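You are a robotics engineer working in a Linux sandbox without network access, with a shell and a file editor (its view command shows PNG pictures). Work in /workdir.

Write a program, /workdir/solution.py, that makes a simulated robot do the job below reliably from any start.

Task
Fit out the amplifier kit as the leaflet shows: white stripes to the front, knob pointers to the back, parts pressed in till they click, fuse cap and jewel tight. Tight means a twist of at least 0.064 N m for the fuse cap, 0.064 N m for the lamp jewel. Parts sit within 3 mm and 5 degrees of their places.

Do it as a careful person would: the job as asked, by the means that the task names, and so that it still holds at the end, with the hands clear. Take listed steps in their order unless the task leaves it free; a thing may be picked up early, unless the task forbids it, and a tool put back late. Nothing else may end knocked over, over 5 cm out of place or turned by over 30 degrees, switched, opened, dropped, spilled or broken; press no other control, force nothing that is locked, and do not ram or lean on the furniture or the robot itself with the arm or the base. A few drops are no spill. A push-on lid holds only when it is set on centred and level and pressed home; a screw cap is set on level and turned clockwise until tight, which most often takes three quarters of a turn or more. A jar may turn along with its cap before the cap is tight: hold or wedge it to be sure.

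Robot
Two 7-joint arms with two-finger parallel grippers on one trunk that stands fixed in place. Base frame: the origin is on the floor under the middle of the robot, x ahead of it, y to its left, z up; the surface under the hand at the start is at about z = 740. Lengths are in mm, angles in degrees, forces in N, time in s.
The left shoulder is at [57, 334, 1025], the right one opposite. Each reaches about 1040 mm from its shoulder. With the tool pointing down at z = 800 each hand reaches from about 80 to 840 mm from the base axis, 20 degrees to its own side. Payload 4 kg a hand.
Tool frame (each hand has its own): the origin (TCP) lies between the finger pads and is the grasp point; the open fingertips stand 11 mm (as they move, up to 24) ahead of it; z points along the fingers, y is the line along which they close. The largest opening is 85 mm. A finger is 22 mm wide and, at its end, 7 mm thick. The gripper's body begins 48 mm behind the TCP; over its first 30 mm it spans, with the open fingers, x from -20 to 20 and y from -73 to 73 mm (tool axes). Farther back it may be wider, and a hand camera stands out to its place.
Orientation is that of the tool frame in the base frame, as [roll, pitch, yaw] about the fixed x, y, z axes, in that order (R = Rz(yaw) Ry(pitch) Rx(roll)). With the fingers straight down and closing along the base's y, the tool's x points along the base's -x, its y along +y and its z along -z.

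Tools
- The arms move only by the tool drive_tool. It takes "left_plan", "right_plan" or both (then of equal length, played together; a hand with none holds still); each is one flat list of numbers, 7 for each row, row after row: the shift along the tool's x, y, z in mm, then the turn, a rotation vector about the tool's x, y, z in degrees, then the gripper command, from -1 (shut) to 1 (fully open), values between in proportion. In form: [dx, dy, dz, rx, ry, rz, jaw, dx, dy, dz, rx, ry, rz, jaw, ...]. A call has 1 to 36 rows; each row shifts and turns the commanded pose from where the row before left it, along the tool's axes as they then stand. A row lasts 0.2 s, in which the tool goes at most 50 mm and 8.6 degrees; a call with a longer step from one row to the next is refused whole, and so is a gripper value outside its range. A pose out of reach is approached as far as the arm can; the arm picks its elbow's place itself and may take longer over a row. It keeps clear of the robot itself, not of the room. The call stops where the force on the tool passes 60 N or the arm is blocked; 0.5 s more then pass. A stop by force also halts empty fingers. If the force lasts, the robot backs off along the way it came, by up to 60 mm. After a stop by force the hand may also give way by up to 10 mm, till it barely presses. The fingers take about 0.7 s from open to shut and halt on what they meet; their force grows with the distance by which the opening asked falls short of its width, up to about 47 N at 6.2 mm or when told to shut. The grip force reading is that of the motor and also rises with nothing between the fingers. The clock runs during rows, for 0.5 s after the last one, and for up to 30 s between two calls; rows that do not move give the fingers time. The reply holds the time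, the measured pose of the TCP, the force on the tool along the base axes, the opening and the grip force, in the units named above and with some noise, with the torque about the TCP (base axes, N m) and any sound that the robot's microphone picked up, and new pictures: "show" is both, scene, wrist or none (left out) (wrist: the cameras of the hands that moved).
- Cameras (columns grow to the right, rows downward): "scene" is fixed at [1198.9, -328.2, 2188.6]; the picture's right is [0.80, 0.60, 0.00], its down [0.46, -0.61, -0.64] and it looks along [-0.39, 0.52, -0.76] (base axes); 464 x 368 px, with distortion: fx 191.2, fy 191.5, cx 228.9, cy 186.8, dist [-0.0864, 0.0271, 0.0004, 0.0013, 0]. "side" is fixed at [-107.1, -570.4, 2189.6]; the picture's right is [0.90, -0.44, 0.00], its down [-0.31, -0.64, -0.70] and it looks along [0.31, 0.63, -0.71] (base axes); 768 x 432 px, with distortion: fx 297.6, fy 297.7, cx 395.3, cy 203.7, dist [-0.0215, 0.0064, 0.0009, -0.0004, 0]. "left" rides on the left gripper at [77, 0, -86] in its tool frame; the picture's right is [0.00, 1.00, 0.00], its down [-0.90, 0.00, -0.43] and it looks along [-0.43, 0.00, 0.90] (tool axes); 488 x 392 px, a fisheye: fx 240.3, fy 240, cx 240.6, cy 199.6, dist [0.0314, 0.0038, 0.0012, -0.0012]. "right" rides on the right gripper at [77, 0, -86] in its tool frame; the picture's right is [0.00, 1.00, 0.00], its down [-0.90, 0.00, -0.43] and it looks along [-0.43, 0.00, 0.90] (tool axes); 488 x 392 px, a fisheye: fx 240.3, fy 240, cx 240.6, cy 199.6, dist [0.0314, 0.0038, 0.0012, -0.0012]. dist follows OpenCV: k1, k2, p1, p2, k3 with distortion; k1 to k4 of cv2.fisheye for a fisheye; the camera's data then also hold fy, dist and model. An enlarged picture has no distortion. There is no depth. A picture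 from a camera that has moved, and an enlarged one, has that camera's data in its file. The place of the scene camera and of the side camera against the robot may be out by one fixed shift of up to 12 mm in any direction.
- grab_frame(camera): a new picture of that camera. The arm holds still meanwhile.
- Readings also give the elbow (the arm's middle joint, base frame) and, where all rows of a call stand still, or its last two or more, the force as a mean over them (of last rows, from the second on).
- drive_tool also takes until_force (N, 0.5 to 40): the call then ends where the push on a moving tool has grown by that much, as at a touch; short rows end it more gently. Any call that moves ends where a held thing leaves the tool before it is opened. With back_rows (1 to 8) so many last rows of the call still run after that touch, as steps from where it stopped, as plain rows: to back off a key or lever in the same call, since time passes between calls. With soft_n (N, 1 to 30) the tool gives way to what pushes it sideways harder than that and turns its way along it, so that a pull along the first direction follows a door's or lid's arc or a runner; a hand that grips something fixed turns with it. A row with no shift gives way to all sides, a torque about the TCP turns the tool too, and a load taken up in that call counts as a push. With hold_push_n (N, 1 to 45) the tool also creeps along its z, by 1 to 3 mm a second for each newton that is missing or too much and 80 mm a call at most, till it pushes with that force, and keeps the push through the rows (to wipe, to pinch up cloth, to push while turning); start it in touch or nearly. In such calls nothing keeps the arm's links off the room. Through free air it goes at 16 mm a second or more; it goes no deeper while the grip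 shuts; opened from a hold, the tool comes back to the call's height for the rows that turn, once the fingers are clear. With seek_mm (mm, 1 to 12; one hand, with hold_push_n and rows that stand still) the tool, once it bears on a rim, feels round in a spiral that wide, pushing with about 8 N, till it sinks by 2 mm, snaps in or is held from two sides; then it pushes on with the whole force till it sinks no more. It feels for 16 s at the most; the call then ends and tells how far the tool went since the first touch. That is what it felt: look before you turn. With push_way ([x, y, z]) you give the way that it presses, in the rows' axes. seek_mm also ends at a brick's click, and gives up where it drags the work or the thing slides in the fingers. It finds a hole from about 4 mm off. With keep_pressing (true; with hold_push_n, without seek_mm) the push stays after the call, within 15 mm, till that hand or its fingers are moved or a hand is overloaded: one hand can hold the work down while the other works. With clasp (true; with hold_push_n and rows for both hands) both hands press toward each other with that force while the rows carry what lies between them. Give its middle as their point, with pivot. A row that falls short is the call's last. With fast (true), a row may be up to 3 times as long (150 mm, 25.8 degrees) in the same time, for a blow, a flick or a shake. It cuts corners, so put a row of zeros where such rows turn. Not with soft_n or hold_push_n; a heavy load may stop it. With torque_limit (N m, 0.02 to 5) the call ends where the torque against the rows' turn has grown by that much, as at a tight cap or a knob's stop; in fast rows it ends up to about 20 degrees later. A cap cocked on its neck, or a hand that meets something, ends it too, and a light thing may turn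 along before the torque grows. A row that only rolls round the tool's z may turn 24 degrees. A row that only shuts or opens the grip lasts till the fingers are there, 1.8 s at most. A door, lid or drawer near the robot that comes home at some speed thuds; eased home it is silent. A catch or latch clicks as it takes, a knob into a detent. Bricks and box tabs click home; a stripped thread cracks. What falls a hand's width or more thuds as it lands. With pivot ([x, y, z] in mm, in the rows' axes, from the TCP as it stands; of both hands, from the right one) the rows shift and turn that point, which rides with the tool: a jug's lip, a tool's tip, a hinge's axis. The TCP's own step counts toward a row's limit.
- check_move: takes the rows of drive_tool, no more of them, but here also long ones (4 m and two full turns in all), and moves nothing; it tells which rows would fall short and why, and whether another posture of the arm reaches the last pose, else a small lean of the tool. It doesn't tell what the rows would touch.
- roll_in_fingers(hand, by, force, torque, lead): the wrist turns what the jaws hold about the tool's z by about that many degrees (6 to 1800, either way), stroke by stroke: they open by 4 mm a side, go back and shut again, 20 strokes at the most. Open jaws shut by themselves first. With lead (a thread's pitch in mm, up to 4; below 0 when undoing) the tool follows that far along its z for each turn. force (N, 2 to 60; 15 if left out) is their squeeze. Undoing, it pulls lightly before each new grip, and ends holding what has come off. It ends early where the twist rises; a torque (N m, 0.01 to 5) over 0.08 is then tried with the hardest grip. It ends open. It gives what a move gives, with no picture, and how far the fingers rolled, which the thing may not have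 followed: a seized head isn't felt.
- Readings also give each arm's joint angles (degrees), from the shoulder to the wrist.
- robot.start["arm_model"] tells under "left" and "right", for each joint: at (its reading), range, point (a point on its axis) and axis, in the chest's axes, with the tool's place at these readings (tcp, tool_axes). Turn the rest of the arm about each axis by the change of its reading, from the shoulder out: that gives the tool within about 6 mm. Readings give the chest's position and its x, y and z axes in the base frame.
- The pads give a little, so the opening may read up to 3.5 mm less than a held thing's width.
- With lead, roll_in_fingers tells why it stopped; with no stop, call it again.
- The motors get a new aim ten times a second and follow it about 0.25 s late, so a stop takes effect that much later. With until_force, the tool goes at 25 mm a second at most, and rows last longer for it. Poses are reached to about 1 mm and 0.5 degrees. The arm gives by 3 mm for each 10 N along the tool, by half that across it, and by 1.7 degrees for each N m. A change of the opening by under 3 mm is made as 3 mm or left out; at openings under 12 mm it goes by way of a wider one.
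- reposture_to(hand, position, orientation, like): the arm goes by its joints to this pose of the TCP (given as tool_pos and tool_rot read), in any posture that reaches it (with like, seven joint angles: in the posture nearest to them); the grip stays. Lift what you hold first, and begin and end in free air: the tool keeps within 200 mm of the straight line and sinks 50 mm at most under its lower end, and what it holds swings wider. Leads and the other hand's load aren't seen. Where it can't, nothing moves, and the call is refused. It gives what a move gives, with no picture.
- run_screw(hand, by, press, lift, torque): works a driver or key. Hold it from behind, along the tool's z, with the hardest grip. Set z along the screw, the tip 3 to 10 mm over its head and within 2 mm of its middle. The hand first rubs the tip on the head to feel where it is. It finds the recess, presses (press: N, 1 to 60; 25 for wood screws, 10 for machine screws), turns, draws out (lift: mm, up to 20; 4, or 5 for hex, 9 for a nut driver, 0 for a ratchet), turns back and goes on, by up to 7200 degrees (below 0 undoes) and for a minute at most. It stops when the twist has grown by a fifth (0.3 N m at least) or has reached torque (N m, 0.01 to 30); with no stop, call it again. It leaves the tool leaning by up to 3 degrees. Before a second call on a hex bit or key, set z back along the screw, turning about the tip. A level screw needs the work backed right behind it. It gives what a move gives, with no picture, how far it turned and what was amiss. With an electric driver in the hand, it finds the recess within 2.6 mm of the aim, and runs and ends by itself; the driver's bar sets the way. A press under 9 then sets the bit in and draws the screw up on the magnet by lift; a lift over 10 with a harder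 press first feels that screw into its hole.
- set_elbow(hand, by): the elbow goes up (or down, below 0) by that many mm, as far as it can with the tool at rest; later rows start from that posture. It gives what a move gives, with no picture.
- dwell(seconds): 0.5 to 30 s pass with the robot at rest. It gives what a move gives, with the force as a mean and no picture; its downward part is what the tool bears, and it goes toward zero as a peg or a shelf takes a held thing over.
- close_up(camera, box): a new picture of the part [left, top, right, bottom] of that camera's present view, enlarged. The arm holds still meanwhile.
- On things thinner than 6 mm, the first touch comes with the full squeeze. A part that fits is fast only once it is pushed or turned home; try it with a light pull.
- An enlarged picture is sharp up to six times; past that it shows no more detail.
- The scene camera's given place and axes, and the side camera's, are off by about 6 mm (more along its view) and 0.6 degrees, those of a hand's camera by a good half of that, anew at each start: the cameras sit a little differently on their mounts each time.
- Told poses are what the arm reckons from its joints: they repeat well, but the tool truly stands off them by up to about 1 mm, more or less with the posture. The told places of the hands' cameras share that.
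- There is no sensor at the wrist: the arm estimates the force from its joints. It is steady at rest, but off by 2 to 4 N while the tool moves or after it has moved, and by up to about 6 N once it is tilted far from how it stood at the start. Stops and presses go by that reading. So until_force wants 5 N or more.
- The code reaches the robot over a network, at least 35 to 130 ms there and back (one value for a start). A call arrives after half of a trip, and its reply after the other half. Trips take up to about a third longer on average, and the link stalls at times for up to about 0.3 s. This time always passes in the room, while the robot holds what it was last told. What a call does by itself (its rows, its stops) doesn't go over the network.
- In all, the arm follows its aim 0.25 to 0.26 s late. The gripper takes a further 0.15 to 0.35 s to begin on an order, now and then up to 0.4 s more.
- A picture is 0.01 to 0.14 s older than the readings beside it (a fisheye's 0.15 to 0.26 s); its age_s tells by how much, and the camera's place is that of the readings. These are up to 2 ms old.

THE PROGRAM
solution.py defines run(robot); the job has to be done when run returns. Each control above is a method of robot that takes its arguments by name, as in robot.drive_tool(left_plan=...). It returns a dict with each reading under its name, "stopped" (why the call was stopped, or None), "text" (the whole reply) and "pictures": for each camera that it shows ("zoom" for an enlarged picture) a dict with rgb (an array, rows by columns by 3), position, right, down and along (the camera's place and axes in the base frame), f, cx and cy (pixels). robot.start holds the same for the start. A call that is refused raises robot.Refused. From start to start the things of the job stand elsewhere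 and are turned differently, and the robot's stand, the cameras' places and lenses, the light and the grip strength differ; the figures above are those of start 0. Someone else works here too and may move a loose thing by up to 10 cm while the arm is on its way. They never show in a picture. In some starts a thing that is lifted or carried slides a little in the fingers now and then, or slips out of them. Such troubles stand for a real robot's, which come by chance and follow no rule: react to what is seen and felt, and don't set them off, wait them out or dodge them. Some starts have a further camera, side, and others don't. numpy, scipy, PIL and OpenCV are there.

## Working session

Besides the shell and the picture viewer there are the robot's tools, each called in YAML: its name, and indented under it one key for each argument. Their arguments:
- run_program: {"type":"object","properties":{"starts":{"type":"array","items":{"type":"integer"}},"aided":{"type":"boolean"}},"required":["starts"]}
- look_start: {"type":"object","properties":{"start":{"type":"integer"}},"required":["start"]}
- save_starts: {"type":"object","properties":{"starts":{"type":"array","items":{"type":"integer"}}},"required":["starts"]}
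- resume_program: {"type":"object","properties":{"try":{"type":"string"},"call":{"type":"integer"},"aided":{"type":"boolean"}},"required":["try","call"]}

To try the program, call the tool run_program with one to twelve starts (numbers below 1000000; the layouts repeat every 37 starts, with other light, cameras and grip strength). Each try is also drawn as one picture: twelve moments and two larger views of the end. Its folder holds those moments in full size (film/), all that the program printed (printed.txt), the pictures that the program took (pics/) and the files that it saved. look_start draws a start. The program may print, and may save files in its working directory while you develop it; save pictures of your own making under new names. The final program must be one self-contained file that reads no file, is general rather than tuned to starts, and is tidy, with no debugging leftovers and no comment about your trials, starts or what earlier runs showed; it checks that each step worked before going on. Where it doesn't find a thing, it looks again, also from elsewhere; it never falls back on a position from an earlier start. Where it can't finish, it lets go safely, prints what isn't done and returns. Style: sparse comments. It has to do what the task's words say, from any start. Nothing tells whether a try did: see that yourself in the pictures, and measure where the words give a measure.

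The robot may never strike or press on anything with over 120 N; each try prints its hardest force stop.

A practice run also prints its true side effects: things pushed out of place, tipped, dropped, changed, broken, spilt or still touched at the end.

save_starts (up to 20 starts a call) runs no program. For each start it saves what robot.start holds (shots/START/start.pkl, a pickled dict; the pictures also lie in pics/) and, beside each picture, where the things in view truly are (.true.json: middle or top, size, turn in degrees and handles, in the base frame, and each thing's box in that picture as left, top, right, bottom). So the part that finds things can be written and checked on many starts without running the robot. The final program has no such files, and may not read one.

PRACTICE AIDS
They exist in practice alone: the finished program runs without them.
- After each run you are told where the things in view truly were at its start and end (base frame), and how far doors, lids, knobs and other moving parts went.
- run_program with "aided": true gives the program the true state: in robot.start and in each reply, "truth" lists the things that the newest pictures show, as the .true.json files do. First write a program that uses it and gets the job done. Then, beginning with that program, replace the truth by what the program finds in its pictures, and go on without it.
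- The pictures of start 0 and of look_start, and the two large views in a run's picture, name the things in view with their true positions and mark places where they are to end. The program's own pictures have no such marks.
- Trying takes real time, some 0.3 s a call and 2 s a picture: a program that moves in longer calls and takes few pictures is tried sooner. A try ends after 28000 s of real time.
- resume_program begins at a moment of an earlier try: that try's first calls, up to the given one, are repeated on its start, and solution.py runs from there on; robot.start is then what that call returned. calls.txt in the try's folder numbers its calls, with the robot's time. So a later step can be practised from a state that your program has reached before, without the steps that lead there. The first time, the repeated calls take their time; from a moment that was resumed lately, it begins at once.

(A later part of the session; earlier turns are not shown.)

```bash
cd /workdir; cat src/e_plan.py src/f_eyes.py
```

```text
# ---------------------------------------------------------------- choosing grips

SPINS = np.arange(0., 360, 5)
SPIN_SUMS = np.add.outer(np.arange(len(SPINS)), np.arange(len(SPINS))) % len(SPINS)
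PLAY, REGRIP = 8., 14.


def holds_for(kind, upright, shallow=False):
    """Rows of (tilt against the part's axis, reach of the fingertips past it, height on the part, cost)."""
    tilts, heights, depths = range(-40, 41, 4), kind.grips[:1], (20, 9)
    if not upright:
        tilts, heights = [s * t for s in (-1, 1) for t in range(30, 121, 6)], kind.grips
        depths = kind.radius * np.array((0.15, 0, -0.15, -0.3) if shallow else (0.6, 0.45, 0.3))
    rows = set()
    for tilt, height in product(tilts, heights):
        c, s, _ = heading(abs(tilt))
        lowest = kind.lowest if upright or not kind.plug else SPIGOT + 2
        room = min((height - lowest - 11 * s) / max(c, 0.01), 56 - (kind.length - height) * c - kind.radius * s)
        for depth in {min(depth, room) for depth in depths}:
            if depth >= min(2.5 if upright else 4, *depths):
                cost = 0.3 * abs(tilt) * upright + abs(height - kind.grips[0]) / 6 + 9 * np.exp(-depth / 6)
                rows.add((tilt, depth, height, cost))
                if upright and kind.short and s > 0.2:    # the same with the part 5 mm off the middle of the pads
                    rows.add((tilt, depth + 5 * c / s, height + 5 / s, cost + 3))
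    return np.array(sorted(rows))


def tool_poses(part, holds, spins):
    """The tool's poses on the part, by hold and spin about the part's axis."""
    depth, height = holds.T[1:3, :, None, None]
    R = part.frame @ rot(UP, spins) @ DOWN @ rot(ACROSS, -holds[:, 0])[:, None]
    return part.foot + height * part.axis + (depth - fingertip(part.kind.width)) * R[..., 2], R


def grip_costs(part, holds, obstacles):
    """The cost of having a hand on the part, by hand, hold and spin."""
    p, R = tool_poses(part, holds, SPINS)
    costs, chosen = np.full((2, *p.shape[:2]), np.inf, np.float32), R[..., 2, 2] < -0.3
    p, R = p[chosen], R[chosen]
    above = p + (60 if part.kind.short and part.upright else 90) * UP
    reach = np.array([strain(side, p, R) + 0.3 * strain(side, above, R) for side in (1, -1)])
    able = np.isfinite(reach).any(0)
    if able.any():
        reach[:, able] += crowding(hand_shape(part.kind.width, PLAY), p[able], R[able], obstacles)
    for failed_p, failed_R in part.failures:
        reach += 40 * ramp(np.linalg.norm(p - failed_p, axis=1) + 40 * np.linalg.norm(R - failed_R, axis=(1, 2)), 20, 4)
    costs[:, chosen] = reach
    return costs


@dataclass
class Leg:
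    """One carry: which hand holds which part how, and the pose that it is brought to."""
    cost: float
    part: Part = None
    goal: Part = None
    hand: int = 0
    hold: np.ndarray = None
    spin: float = 0.
    dragged: bool = False


class Carries:
    """The ways of taking hold of a part where it is."""

    def __init__(self, part, obstacles, shallow=False):
        holds = holds_for(part.kind, part.upright, shallow)
        costs = grip_costs(part, holds, obstacles) + holds[:, 3:].astype(np.float32)
        best = np.argsort(costs.min((0, 2)))[:80]
        self.part, self.obstacles, self.holds, self.costs = part, obstacles, holds[best], costs[:, best]

    def totals(self, goal):
        """The costs of carries to the goal, by hand, hold, turn of the part about its axis, and spin."""
        end = grip_costs(goal, self.holds, self.obstacles)
        if goal.home:    # from the front, the camera sees stripe and dials
            end += ramp(abs(wrap(SPINS)), 15, 45) * (5 if goal.kind.plug else 1.5)
        return self.costs[:, :, None] + end[:, :, SPIN_SUMS]

    def leg(self, goal, extra):
        """The cheapest carry to the goal, with an extra cost for each turn."""
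        totals = self.totals(goal) + np.reshape(extra, (-1, 1)).astype(np.float32)
        hand, hold, turn, spin = np.unravel_index(totals.argmin(), totals.shape)
        goal = replace(goal, mark=rot(goal.axis, SPINS[turn]) @ goal.frame[:, 0])
        return Leg(totals[hand, hold, turn, spin], self.part, goal, int(hand), self.holds[hold], SPINS[spin])


def cheapest(legs):
    return min([Leg(np.inf), *legs], key=lambda leg: leg.cost)


def free_spots(bench, part, near, count):
    """Clear places on the mat in front of the kit, the nearest first."""
    spots = grid(np.arange(320, 601, 40), np.arange(-540, 541, 45), [TABLE + 3])
    spots = spots[np.isfinite(crowding(np.array([[0, 0, 76, 75.]]), spots, np.eye(3),
                                       [row[:6] + (900,) for row in bench.obstacles(part) if row[6] > TABLE]))]
    picked = []
    for spot in sorted(spots - 3 * UP, key=lambda spot: np.linalg.norm(spot - near)):
        if len(picked) < count and all(np.linalg.norm(spot - other) > 110 for other in picked):
            picked.append(spot)
    return picked


def stops_for(bench, part, near):
    """Places where the part can stand for a while."""
    if part.kind.plug:
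        stops = [Part(part.name, hole, UP) for hole in holes_of(bench.block)]
        return [stop for stop in stops if not any(stop.overlaps(other) for other in bench.parts if other is not part)]
    if part.name == 'fuse':
        return [Part('fuse', bench.stand.at(0, 0, TRAY_FLOOR), UP)]
    return [Part(part.name, spot, UP) for spot in free_spots(bench, part, near, 5)]


def plan_leg(bench, part, target):
    """The next carry on the part's cheapest way home: straight there, or by way of stops for a new grip."""
    carries, legs, stops = Carries(part, bench.obstacles(part)), [], []
    if part.upright or part.name == 'fuse':
        legs.append(carries.leg(target, np.where(part.kind.keyed * SPINS > 0, np.inf, 0)))
        if legs[0].cost < REGRIP + 8:
            return legs[0]
    for stop in stops_for(bench, part, (part.foot + target.foot) / 2):
        onward = Carries(stop, carries.obstacles).totals(target).min((0, 1, 3))
        onward = np.roll(onward[::-1], 1) if part.kind.keyed and part.upright else onward.min()
        stops.append((stop, REGRIP + np.minimum(onward, 150)))
    legs += [carries.leg(*stop) for stop in stops]
    if not part.upright and cheapest(legs).cost > 4 * REGRIP:
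        for spot, yaw in product(free_spots(bench, part, np.r_[430, 0.7 * part.foot[1], TABLE], 1), range(0, 360, 45)):
            rest = Carries(laid(part.name, spot, yaw), carries.obstacles)
            legs.append(carries.leg(rest.part, 2.5 * REGRIP + cheapest(rest.leg(*stop) for stop in stops).cost))
    if part.lying and cheapest(legs).cost > 6 * REGRIP and not in_the_open(bench, part):
        legs += plan_drags(bench, part)
    return cheapest(legs)


def in_the_open(bench, part):
    return any(np.linalg.norm((spot - part.middle)[:2]) < 25 for spot in free_spots(bench, part, part.middle, 1))


def plan_drags(bench, part):
    """Short shifts of a lying part, by a shallow grip, to where a firm one has room."""
    obstacles, legs = bench.obstacles(part), []
    shallow, firm = Carries(part, obstacles, True), holds_for(part.kind, False)[::5]
    body = np.c_[np.outer(np.linspace(0.1, 0.9, 6) * part.kind.length, part.axis), np.full(6, 0.85 * part.kind.radius)]
    walls = [row for row in obstacles if row[6] > bench.level(part.middle)]
    for way in heading(bearing(part.axis) + np.arange(0., 360, 30)):
        path = [replace(part, foot=part.foot + way * far) for far in (12, 24, 36)]
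        if np.isfinite(crowding(body, np.array([step.foot for step in path]), np.eye(3), walls)).all():
            totals = shallow.costs + np.max([grip_costs(step, shallow.holds, obstacles) for step in path], 0) / 2
            hand, hold, spin = np.unravel_index(totals.argmin(), totals.shape)
            onward = (grip_costs(path[-1], firm, obstacles) + firm[:, 3:]).min()
            legs.append(Leg(4 * REGRIP + totals.min() / 2 + min(onward, 100), part, path[-1], int(hand),
                            shallow.holds[hold], SPINS[spin], True))
    return legs


def plan_room(bench, part):
    """A carry that takes the nearest loose neighbour out of the part's way."""
    def apart(other):
        return np.linalg.norm((other.middle - part.middle)[:2])
    for other in sorted(bench.parts, key=apart):
        if other is not part and other.upright and not other.home and apart(other) < 110:
            carries = Carries(other, bench.obstacles(other))
            leg = cheapest(carries.leg(stop, 0) for stop in stops_for(bench, other, other.foot) if apart(stop) > 110)
            if leg.part:
                return leg
    return Leg(np.inf)


def plan_strokes(bench, part, ranges, facing=False):
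    """The hand, hold, first spin and range of spins that turn the part in its place most easily."""
    holds = holds_for(part.kind, True)
    costs = grip_costs(part, holds, bench.obstacles(part)) + holds[:, 3:] + facing * ramp(abs(wrap(SPINS)), 15, 60) * 8
    best = (np.inf,)
    for steps in np.array(ranges) // 5:
        worst = costs[:, :, SPIN_SUMS[:steps + 1]].max(2) + 200 / steps
        hand, hold, spin = np.unravel_index(worst.argmin(), worst.shape)
        best = min(best, (worst[hand, hold, spin], int(hand), hold, SPINS[spin] + SPINS[steps], SPINS[steps]))
    if not np.isfinite(best[0]):
        raise Trouble(f'no hand can turn the {part.name}')
    return best[1], holds[best[2]], best[3], best[4]


# ---------------------------------------------------------------- looking round

class Station:
    """The robot at its bench, and what it has seen there."""

    def __init__(self, robot):
        self.robot, self.reply = robot, robot.start
        self.clicked = False        # a snap was heard, and no pop since
        self.shaken = []            # pressed parts that a hand was near when something popped
        self.hands, self.bench = [Hand(self, 0), Hand(self, 1)], Bench()
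        self.dice = np.random.default_rng(0)
        self.dismissed = []         # guesses that a close look did not bear out

    def note(self, reply):
        self.reply, heard = reply, str(reply.get('heard'))
        if 'snap' in heard or 'pop' in heard:
            self.clicked = heard.rfind('snap') > heard.rfind('pop')
        if 'pop' in heard and not any(hand.pulling for hand in self.hands):
            pressed = [part for part in self.bench.parts if part.fast and part.name in PRESSED]
            self.shaken += sorted(pressed, key=lambda part: min(hand.distance(part) for hand in self.hands))[:2]

    def go(self, hand, p, R):
        self.park(self.hands[1 - hand.index])
        unseen = [(0, 0, 0, 2000, 2000, 0, 828)] * int(np.linalg.norm((p - hand.p)[:2]) > 60)
        hand.travel(p, R, self.bench.obstacles() + unseen)

    def park(self, hand):
        p = np.array([380., 460. * hand.side, 1010.])
        if np.linalg.norm(hand.p - p) > 20:
            hand.travel(p, attitude(90. * hand.side, np.zeros(3)), self.bench.obstacles())

    def face(self, point, azimuth, slant, distance, hands=None, yaw=None, part=None):
        """Brings a camera to where it sees the point from about that side, slant and distance; returns its hand."""
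        n, obstacles, best = 1500, self.bench.obstacles(), (np.inf,)
        for spread in (1, 2.5, 4):
            miss = self.dice.normal(size=(n, 6)) * spread
            away = rot(UP, azimuth + 11 * miss[:, 0]) @ rot(ACROSS, slant + 6 * miss[:, 1]) @ UP
            eye = point + away * distance * np.exp(0.12 * miss[:, 2:3])
            turn = self.dice.uniform(0, 360, n) if yaw is None else yaw + 15 * miss[:, 3]
            R = attitude(turn, np.c_[12 * miss[:, 4:], np.zeros(n)])
            p = eye - R @ CAMERA
            aside = self.hands[0].pixel(((point - p)[:, None] @ R)[:, 0]) - (240, 135)
            cost = (miss[:, :3] ** 2).sum(1) + 0.3 * (miss[:, 3:] ** 2).sum(1) + ((aside / (60, 45)) ** 2).sum(1)
            keep = np.argsort(cost)[:400]
            p, R, away, cost = p[keep], R[keep], away[keep], cost[keep]
            if part:
                sight = (point + away[:, None] * np.arange(part.kind.radius, 150, 6)[:, None]).reshape(-1, 3)
                hidden = crowding(np.zeros((1, 4)), sight, np.eye(3), self.bench.obstacles(part), 0.5, 14)
                cost += np.minimum(hidden.reshape(len(p), -1).max(1), 30) / 2
            for hand in hands or self.hands:
                total = (cost + 0.5 * strain(hand.side, p, R) + crowding(hand.shape, p, R, obstacles, 15, 30)
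                         + np.linalg.norm(p - hand.p, axis=1) / 200 + np.linalg.norm(R - hand.R, axis=(1, 2)))
                k = total.argmin()
                best = min(best, (total[k], hand, p[k], R[k]), key=lambda option: option[0])
            if best[0] < 15 * spread:
                break
        if not np.isfinite(best[0]):
            raise Trouble('no camera gets a view of the place')
        self.go(*best[1:])
        return best[1]

    def sweep(self):
        """Wide pictures of the whole table."""
        views = []
        for hand in self.hands:
            for x, y in ((470, 500), (700, 500), (700, 290), (470, 290), (470, 80), (700, 80)):
                point = np.array([x, y * hand.side, TABLE])
                views.append(self.face(point, 180, 18 if x > 600 else 3, 350, [hand]).look_wide())
            hand.camera.balance(views[-6:])
        return views

    def find_kit(self):
        """Wide pictures, with the chassis, the block and the tray that they show."""
        for _ in range(3):
            views = self.sweep()
            score, block, tray = find_boards(views)
            fits = [adjust(views, frame, 10) for _, frame in find_frames('chassis', views, 320, 360)[:4]]
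            chassis, count = max(fits, key=lambda fit: fit[1])
            if count >= 4 and score > 0.45:
                return views, chassis, block, tray
        raise Trouble('the kit is not to be seen')

    def survey(self):
        """Finds the chassis, the boards and the parts, and learns how the cameras are mounted."""
        bench = self.bench
        wide, bench.chassis, bench.block, bench.tray = self.find_kit()
        bench.mark_back()
        bench.parts = [Part('rectifier', hole, UP) for frame in (bench.block, bench.tray) for hole in holes_of(frame)]
        sockets, near = {}, {}
        for hand in self.hands[::-1]:
            sockets[hand] = self.study_chassis(hand)
            name = max(('block', 'tray'), key=lambda name: getattr(bench, name).origin[1] * hand.side)
            middle = getattr(bench, name).at(0, 0, 770)
            near[name] = [self.face(middle, side, 22, 270, [hand]).look(middle, 270) for side in (140, 220)]
        for reach in (8, 3):
            bench.chassis, _ = adjust(sum(sockets.values(), wide), bench.chassis, reach, [h.camera for h in self.hands])
        for view in near['block'] + near['tray']:
            view.correct()
        for hand, views in sockets.items():
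            for view in views:
                self.note_misses(hand, view)

        bench.block, bench.tray = (refit(name, near[name], getattr(bench, name))[1] for name in ('block', 'tray'))
        bench.parts = []
        bench.find_stand(near['tray'])
        bench.admit([part for name in KINDS if KINDS[name].plug for part in bench.in_holes(name, near['block'])]
                    + bench.in_holes('fuse', near['tray']), 0.62)
        bench.admit([part for name in bench.missing() if not KINDS[name].plug
                     for part in bench.guesses(name, near['tray'], bench.tray.origin, 96, False, 6)], 0.72)
        for part in bench.parts:
            if part.kind.keyed:
                part.mark = clear_mark(part, near['block' if part.kind.plug else 'tray'], 25)
        self.search(wide + near['block'] + near['tray'])

    def study_chassis(self, hand):
        """Pictures of the sockets with the hand turned three ways, which shows how its camera is mounted."""
        near = min((self.bench.chassis.at(x, 0, SOCKET_TOP) for x in (-60, 0, 60)),
                   key=lambda point: np.linalg.norm(point - SHOULDER * (1, hand.side, 1)))
        return [self.face(near, 180 if k == 0 else yaw, slant, distance, [hand], yaw).look(near, 220)
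                for k, (yaw, slant, distance) in enumerate(((150 * hand.side, 20, 260), (60 * hand.side, 8, 190),
                                                            (-70 * hand.side, 8, 190)))]

    def note_misses(self, hand, view):
        seen = sightings(view, self.bench.chassis, 4)
        hand.misses += [(point, point - self.bench.chassis.at(*mark)) for mark, point in seen]
        return len(seen)

    def check_chassis(self):
        """Follows the chassis if it has shifted a little; tells whether it was seen."""
        was = self.bench.chassis
        points = [was.at(x, -60, DECK) for x in (-50, 50)]
        chassis, count = adjust([self.face(point, was.yaw - 90, 12, 280).look(point, 260) for point in points], was, 14)
        if count >= 3 and self.bench.follow('chassis', chassis, 2.5):
            for hand in self.hands:
                hand.misses = []
        return count >= 3

    def check_board(self, name):
        """The same for the block or the tray."""
        middle = getattr(self.bench, name).at(0, 0, 770)
        views = [self.face(middle, side, 22, 280).look(middle, 300) for side in (140, 220)]
        score, frame = refit(name, views, getattr(self.bench, name))
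        if score > 0.45:
            self.bench.follow(name, frame, 2.5)
        return score > 0.45

    def check_near(self, point):
        """Checks whatever could have been pushed by work at the point."""
        for name, half in HALVES.items():
            if getattr(self.bench, name).covers(point, half + 60):
                if not (self.check_chassis() if name == 'chassis' else self.check_board(name)):
                    self.check_kit()

    def check_kit(self):
        """Wide pictures; follows the chassis and the boards if these show them elsewhere."""
        views, *frames = self.find_kit()
        for name, frame in zip(HALVES, frames):
            if self.bench.follow(name, frame, 15):
                self.check_chassis() if name == 'chassis' else self.check_board(name)
        return views

    def search(self, views, middle=np.array([600., 0., 0.]), half=(288, 608)):
        """Takes a close look at whatever in the pictures resembles a missing part; returns all that it made of them."""
        def alike(guess, others):
            return sum(other.name == guess.name and guess.overlaps(other) for other in others)
        bench, tried, found = self.bench, [], []
        guesses = [replace(guess, score=guess.score - 0.35 * alike(guess, self.dismissed))
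                   for guess in bench.candidates(bench.missing(), views, middle, half, 6)]
        for guess in sorted(guesses, key=lambda guess: -guess.score):
            known = any(map(guess.overlaps, bench.parts)) or alike(guess, tried)
            if guess.name in bench.missing() and guess.score > 0.33 and not known and len(tried) < 12:
                tried.append(guess)
                with suppress(Trouble):
                    found.append(self.examine(guess))
                    bench.admit(found[-1:], 0.85)
                    self.dismissed += [guess] * int(found[-1].score < 0.5)
        bench.mark_back()
        return found

    def examine(self, guess):
        """The part's pose and score from two close pictures."""
        middle, sides = guess.middle, (140, 220)
        if guess.lying:
            sides = sorted(bearing(guess.axis) + np.array([25, 155, 205, 335]), key=lambda side: heading(side)[0])[:2]
        views = [self.face(middle, side, 32, 230, part=guess).look(middle, guess.kind.length + 60) for side in sides]
        part = self.bench.settled(guess, views)
        if part.name in COVERS and part.score > 0.5 and not guess.home:
            return self.right_way_round(part, views)
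        if part.upright and part.kind.keyed:
            part.mark = clear_mark(part, views, 25)
        return part

    def right_way_round(self, part, views):
        """Turns the pose of a shield or the cap to agree with how its two ends look."""
        def facing(end, view):
            return unit(view.eye - end.top) @ end.axis
        votes, other = [], reversed_part(part)
        for end in (part, other):
            if end.axis[2] > -0.5 and max(facing(end, view) for view in views) < 0.5:
                with suppress(Trouble):
                    views = views + [self.face(end.top, bearing(end.axis), 48, 200, part=part).look(end.top, 90)]
            view = max(views, key=lambda view: facing(end, view))
            votes.append(ramp(facing(end, view), 0.2, 0.5) * looks_like_top(end, view))
        return part if votes[0] >= votes[1] else replace(other, score=max(part.score, score_of(other, views[:2])))

    def look_for(self, name, near):
        """Searches round the point for a part that has gone, then the whole table."""
        near = np.r_[np.clip(near[:2], (300, -600), (780, 600)), TABLE]
        found = self.search([self.face(near, side, 15, 310).look(near, 380) for side in (120, 240)], near, 144)
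        if name in self.bench.missing():
            found += self.search(self.check_kit())
        self.bench.admit([part for part in found if part.name == name], 0.62)

    def find_mark(self, part):
        """Looks at an upright part from one side after another till its mark shows squarely."""
        first = self.bench.chassis.yaw - 90 if part.home else 180
        point, slant = (part.foot + 20 * UP, 38) if part.kind.plug else (part.top, 22)
        seen = []
        for turn in (0, 70, -70, 140, -140):
            side = bearing(seen[0][1]) if seen else first + turn
            view = self.face(point, side, slant, 210, part=part).look(part.middle, part.kind.length + 30)
            fit = fitted(part, [view], (0.8, 0.4, 0.2))
            if fit.score > 0.42:
                seen = sorted(seen + marks_seen(fit, [view]), key=lambda reading: reading[0])
            if seen and (seen[0][0] < 20 or len(seen) == 3):
                break
        part.mark = seen[0][1] if seen else None
```

```bash
cd /workdir; for s in 3 8 10 11 12 16 17 5; do echo "== $s"; grep -E "SAID|RESEAT|RECOVER|SHAKEN|!!!!|end " runs/037_start$s/log.txt | cut -c1-150; done
```

```text
== 3
 180  324.4 RESEAT ('output', 72, 64) True
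 882 1588.4 end 1966 cpu 75 MB 390
== 8
 183  365.4 RESEAT ('output', 72, 64) True
 875 1558.8 end 1909 cpu 62 MB 383
== 10
 706 1288.5 SAID jewel: the right hand was stopped: stopped in row 6 (right hand): the held thing left the tool; the commanded pose is now the measure
 706 1288.5 RECOVER
 857 1526.2 end 1992 cpu 35 MB 357
== 11
 151  263.3 RESEAT ('output', 72, 64) True
 799 1415.5 end 1814 cpu 35 MB 357
== 12
 812 1430.8 RESEAT ('knob', 90, -66) True
 848 1487.7 end 1895 cpu 58 MB 398
== 16
 151  261.2 RESEAT ('output', 72, 64) True
 793 1390.4 end 1803 cpu 39 MB 357
== 17
 145  259.4 RESEAT ('output', 0, 64) True
 531  994.0 !!!! thud
 531  994.0 SAID shield: the right hand was stopped: stopped in row 11 (right hand): the held thing left the tool; the commanded pose is now the measu
 531  994.0 RECOVER
 964 1769.4 end 2128 cpu 76 MB 399
== 5
 402  728.1 SAID fuse: it is not where it was
 402  728.1 RECOVER
 815 1411.7 end 1820 cpu 38 MB 357
```

```bash
cd /workdir; cat dev/t40.py | head -30; python dev/t40.py 037_start3 037_start8 037_start10 037_start11 037_start12 037_start16 037_start17 037_start5 2>&1 | cut -c1-200 | tail -45; ls runs/037_start10 runs/037_start10/film | head -30
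```

```text
import re,sys,numpy as np
from ev import *
def nums(s): return np.array([float(x) for x in re.findall(r'-?\d+\.?\d*',s)])
for run in sys.argv[1:]:
    E=[e for e in events(run) if e['kind']=='aim']; out=[]; cur=None
    for l in open(f'/workdir/runs/{run}/log.txt'):
        if 'LEG' in l or 'RESEAT' in l: cur=dict(l=l,n=0,pop='') if "('shield'" in l else None
        if not cur: continue
        if 'reach' in l: cur['mv']=nums(l.split('moved')[1])[:2]
        if ' aim ' in l: cur['call']=int(l.split()[0]); cur['aim']=nums(l.split('aim')[1])[:2]
        if 'until=8' in l: cur['n']+=1
        if 'pop' in l: cur['pop']+='P'
        if 'snap' in l and 'hold_' not in l: cur['pop']+='s'
        if 'set_in' in l and 'call' in cur:
            e=[e for e in E if e['call']==cur['call']][0]; R=e['views'][0]['R']; off=nums(l.split('off')[1])
            print(run[-7:],re.search(r"\] ([LR]) \[ ?(-?\d+)",cur['l']).groups() if 'LEG' in cur['l'] else 'RS',cur['l'].split("('shield',")[1][:4],'n',cur['n'],cur['pop'],'off',off[:2],'tool',(np.r_[off[:2],0]@R)[:2].round(1),'aim',cur['aim'].round(1),'mv',(np.r_[cur['mv'],0]).round(1)[:2]); cur=None
_start3 ('R', '0')  -90 n 6  off [1.6 1.2] tool [-1.8  0.9] aim [-0.3 -0.3] mv [ 0.2 -0.5]
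_start3 ('R', '0')  -30 n 1  off [ 0.2 -0.1] tool [-0.2  0. ] aim [0.7 0.8] mv [1. 0.]
_start3 ('R', '0')  30, n 2  off [ 0.5 -0.2] tool [-0.5  0.1] aim [1.  0.6] mv [ 1.  -0.2]
_start3 ('R', '0')  90, n 1  off [0.7 0.1] tool [-0.6  0.4] aim [1.2 0.2] mv [ 0.2 -0.5]
_start8 ('R', '0')  -90 n 2  off [-0.   0.4] tool [0.4 0. ] aim [-0.1  0. ] mv [ 0.5 -0.2]
_start8 ('R', '0')  -30 n 1  off [0.6 0.5] tool [0.8 0.2] aim [-0.2  0.5] mv [0.8 0. ]
_start8 ('R', '0')  30, n 1  off [0.5 0.1] tool [-0.3  0.4] aim [0.  0.7] mv [0.5 0.8]
_start8 ('R', '0')  90, n 1  off [ 0.7 -0.2] tool [-0.6  0.3] aim [0.1 0.9] mv [0. 0.]
start10 ('R', '0')  -90 n 1  off [0.3 0.5] tool [-0.5 -0.3] aim [-0.4  0.1] mv [1.5 0.5]
start10 ('R', '4')  -30 n 7  off [ 0.8 -1.7] tool [1.9 0.1] aim [0.  0.6] mv [ 0.5 -0.5]
start10 ('R', '4')  30, n 6  off [-1.   0.9] tool [1.2 0.6] aim [ 0. -1.] mv [ 0.  -0.5]
start10 ('R', '-12')  90, n 2  off [-0.  0.] tool [0. 0.] aim [-0.4 -0.3] mv [0.8 1. ]
start11 ('R', '0')  -90 n 1  off [0.6 0.1] tool [ 0.  -0.6] aim [-0.  -0.2] mv [0.5 0. ]
start11 ('R', '4')  -30 n 2  off [ 0.9 -0.4] tool [ 0.9 -0.4] aim [0.4 0.4] mv [0.5 0. ]
start11 ('R', '4')  30, n 4  off [ 0.3 -0.2] tool [ 0.3 -0.1] aim [1.2 0.2] mv [-0.2  0.5]
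start11 ('R', '-4')  90, n 14  off [-1.7 -0.7] tool [-1.6 -0.9] aim [ 1.3 -0.2] mv [1.2 0. ]
start12 ('R', '0')  -90 n 1  off [0.2 0.4] tool [ 0.2 -0.4] aim [-0.  -0.4] mv [0. 0.]
start12 ('R', '0')  -30 n 1  off [ 0.7 -0.1] tool [ 0.6 -0.3] aim [ 0.4 -0.4] mv [0.2 0.5]
start12 ('R', '-4')  30, n 1  off [-0.5 -0.2] tool [-0.5 -0.2] aim [ 1.  -0.2] mv [0.2 0. ]
start12 ('R', '-8')  90, n 1  off [0.5 0.2] tool [0.5 0.2] aim [ 0.5 -0.2] mv [0.2 0.2]
start16 ('R', '0')  -90 n 2  off [-0.3 -0.2] tool [ 0.3 -0.2] aim [-0.2 -0.1] mv [ 1. -1.]
start16 ('R', '0')  -30 n 1  off [0.5 0.2] tool [-0.3  0.5] aim [-0.6 -0.4] mv [ 1.8 -0.8]
start16 ('R', '0')  30, n 1  off [-0.1  0.5] tool [0.4 0.3] aim [-0.6 -0.4] mv [ 0.5 -0.5]
start16 ('R', '0')  90, n 1  off [-0.   0.2] tool [0.1 0.2] aim [-0.9 -0.1] mv [ 1.2 -1.8]
start17 ('R', '0')  -90 n 1  off [ 0.4 -0.5] tool [-0.4 -0.5] aim [0.1 0.4] mv [0.5 0. ]
start17 ('R', '0')  -30 n 2  off [ 0.7 -0.2] tool [-0.7  0.3] aim [0.4 0.5] mv [ 0.2 -0.2]
start17 ('R', '0')  30, n 3  off [ 0.7 -1.2] tool [-1.3 -0.5] aim [0.4 0.4] mv [0.8 0. ]
start17 ('R', '0')  90, n 1  off [ 0.  -0.3] tool [-0.2 -0.2] aim [ 0.7 -0.4] mv [ 0.5 -0.8]
_start5 ('R', '0')  -90 n 4  off [ 0.7 -0.4] tool [ 0.5 -0.6] aim [0.1 0.2] mv [ 0.5 -0.5]
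_start5 ('R', '0')  -30 n 1  off [-0.  -0.3] tool [0.3 0.1] aim [ 0.5 -0.3] mv [ 1.  -0.2]
_start5 ('R', '0')  30, n 1  off [0.2 0.6] tool [-0.5 -0.4] aim [ 0.5 -0.5] mv [-0.2  0. ]
_start5 ('R', '0')  90, n 1  off [ 0.1 -0.2] tool [ 0.2 -0. ] aim [ 0.5 -0.3] mv [0. 0.]
runs/037_start10:
calls.txt
events.pkl
film
film.png
log.txt
pics
printed.txt
solution.py

runs/037_start10/film:
00_0s.png
01_41s.png
02_107s.png
03_163s.png
04_223s.png
05_358s.png
06_505s.png
07_786s.png
08_923s.png
09_1078s.png
10_1326s.png
11_1526s.png
```

```bash
cd /workdir; awk '$1>=690 && $1<=790' runs/037_start10/log.txt | cut -c1-190 | head -70
```

```text
 691 1262.6 stroke jewel 900.0 60.0 -20.0 2 -0.05
 697 1272.4 stroke jewel 960.0 60.0 -20.0 2 -0.17
 703 1283.0 stroke jewel 1020.0 60.0 -20.0 2 0.05
 706 1288.5    drive [758.8 -86.7 837.4] F [-2.2  0.4  1.1] w 0.0  the held thing left the tool; the commanded p
 706 1288.5 SAID jewel: the right hand was stopped: stopped in row 6 (right hand): the held thing left the tool; the commanded pose is now the measured one
 706 1288.5 RECOVER
 716 1299.9  chassis True Frame(origin=array([620.33,   4.92,   0.  ]), yaw=np.float64(-5.89032634646425))
 716 1299.9 SCREW ('jewel', 162, -70)
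 719 1305.8   reach jewel 0.70 moved [0.  1.8 0. ] no truth
 727 1319.6 stroke jewel 0.0 60.0 -16.0 2 0.16
 741 1334.4 stroke jewel 60.0 60.0 -16.0 6 0.42
 755 1348.7 stroke jewel 120.0 60.0 -16.0 6 0.35
 755 1348.7 DONE ('jewel', 162, -70)
 755 1348.7 LEG knob [ 711. -300.  755.] R [ 0.  9. 13.] spin 5.0 cost 7 ('knob', -90, -66) 1730
 759 1358.0   reach knob 0.95 moved [ 0.8 -1.2  0. ] no truth
 762 1363.2   took w 19.6
 766 1369.4   hold w 19.6 was no truth | turned -0.3
 767 1369.4   aim [-0.01 -0.02] fresh 2 no truth
 770 1375.2    drive until=8 [523.8 -51.7 827.9] F [0.9 1.  2.5] w 19.6  the force on the tool changed by as much as w
 770 1375.2   set_in True off [ 0.  -0.2  1.8]
 771 1375.2   hold w 19.6 was no truth | turned -0.2
 772 1377.4    drive hold_=25 [523.6 -52.  826.6] F [-6.4 -4.6 25.6] w 19.6 snap 
 773 1379.6    drive hold_=5 [523.7 -52.  826.6] F [-0.3 -0.8  5.3] w 19.6  
 778 1385.6  mark knob (-90, -66) 1 no truth wanted 0.3
 778 1385.6 DONE ('knob', -90, -66)
 778 1385.6 LEG knob [ 713. -255.  755.] R [ 0.  9. 13.] spin 0.0 cost 7 ('knob', -30, -66) 1782
 782 1395.9   reach knob 1.36 moved [-0.5 -0.2  0. ] no truth
 785 1401.0   took w 19.6
 790 1412.6   hold w 19.6 was no truth | turned 0.1
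```

View /workdir/runs/037_start10/film.png

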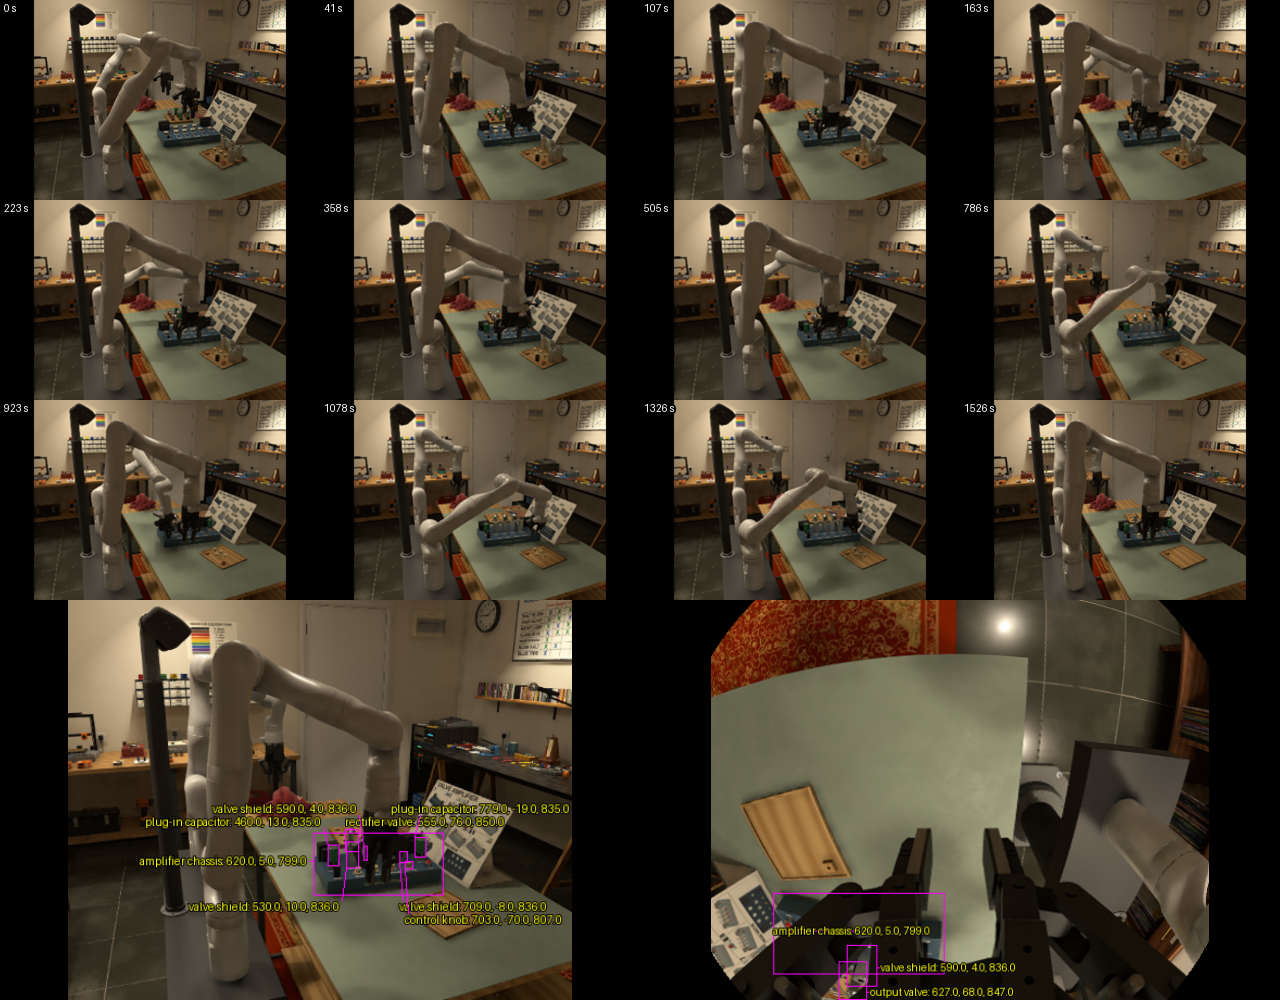

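```bash
cd /workdir; for s in 3 8 10 11 12 16 17 5; do for n in cap jewel; do echo -n "$s $n: "; grep "stroke $n" runs/037_start$s/log.txt | awk '{printf "%s ", $NF} END {print " | last at", $5, "sweep", $6, "tilt", $7}'; done; done
```

```text
3 cap: -0.06 -0.13 -0.04 -0.07 -0.0 -0.01 0.15 -0.13 0.05 0.44 0.34 0.27  | last at 1320.0 sweep 120.0 tilt -4.0
3 jewel: 0.0 0.05 0.16 -0.19 0.06 0.08 -0.04 -0.07 -0.01 0.09 0.08 0.13 0.26 0.32 0.34  | last at 1260.0 sweep 90.0 tilt 0.0
8 cap: -0.03 -0.03 -0.02 0.01 0.02 -0.02 0.01 0.02 0.08 -0.0 -0.08 0.36 0.39 0.45  | last at 1170.0 sweep 90.0 tilt 0.0
8 jewel: -0.05 0.12 -0.13 -0.11 -0.04 0.01 0.03 -0.14 -0.14 0.04 -0.19 0.15 0.39 0.38  | last at 1170.0 sweep 90.0 tilt 0.0
10 cap: -0.08 -0.11 0.09 0.06 -0.11 0.27 0.05 -0.12 0.2 0.44 0.42  | last at 1200.0 sweep 120.0 tilt 8.0
10 jewel: 0.17 0.01 -0.02 0.16 0.06 0.09 0.13 0.06 0.03 0.09 -0.07 0.04 0.06 0.06 0.09 -0.05 -0.17 0.05 0.16 0.42 0.35  | last at 120.0 sweep 60.0 tilt -16.0
11 cap: 0.01 -0.03 0.02 0.07 -0.0 -0.05 0.05 -0.08 0.23 0.39 0.47  | last at 1200.0 sweep 120.0 tilt 4.0
11 jewel: 0.03 0.08 -0.05 -0.18 -0.0 0.04 0.01 -0.03 -0.05 -0.11 0.13 0.06 0.23 0.39 0.31  | last at 1260.0 sweep 90.0 tilt 0.0
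12 cap: 0.1 -0.05 -0.04 0.04 0.13 -0.17 0.07 0.11 0.02 -0.09 0.06 0.36 0.45 0.41  | last at 1170.0 sweep 90.0 tilt 0.0
12 jewel: -0.06 -0.0 -0.02 0.05 0.05 0.03 -0.05 0.05 0.09 0.04 -0.0 -0.0 0.39 0.24 0.24  | last at 1260.0 sweep 90.0 tilt 0.0
16 cap: 0.11 -0.02 -0.01 -0.03 -0.03 -0.05 -0.01 -0.04 0.07 0.48 0.4 0.41  | last at 1320.0 sweep 120.0 tilt -4.0
16 jewel: 0.08 -0.08 0.02 0.01 0.11 0.06 0.03 0.04 -0.1 0.11 -0.03 0.07 0.26 0.26 0.24  | last at 1260.0 sweep 90.0 tilt 0.0
17 cap: -0.06 0.01 0.07 -0.05 -0.12 0.08 0.06 0.07 -0.01 0.46 0.39 0.44  | last at 1320.0 sweep 120.0 tilt -4.0
17 jewel: 0.13 0.01 -0.08 0.02 0.08 -0.02 -0.18 -0.02 -0.21 -0.11 0.03 0.24 0.33 0.2  | last at 1170.0 sweep 90.0 tilt 0.0
5 cap: 0.15 -0.05 0.02 0.15 -0.06 0.09 0.21 -0.0 -0.12 0.38 0.35 0.39  | last at 1320.0 sweep 120.0 tilt 4.0
5 jewel: 0.01 -0.17 0.02 -0.22 0.09 -0.11 0.01 0.18 -0.05 -0.16 0.1 0.21 0.35 0.31  | last at 1170.0 sweep 90.0 tilt 0.0
```

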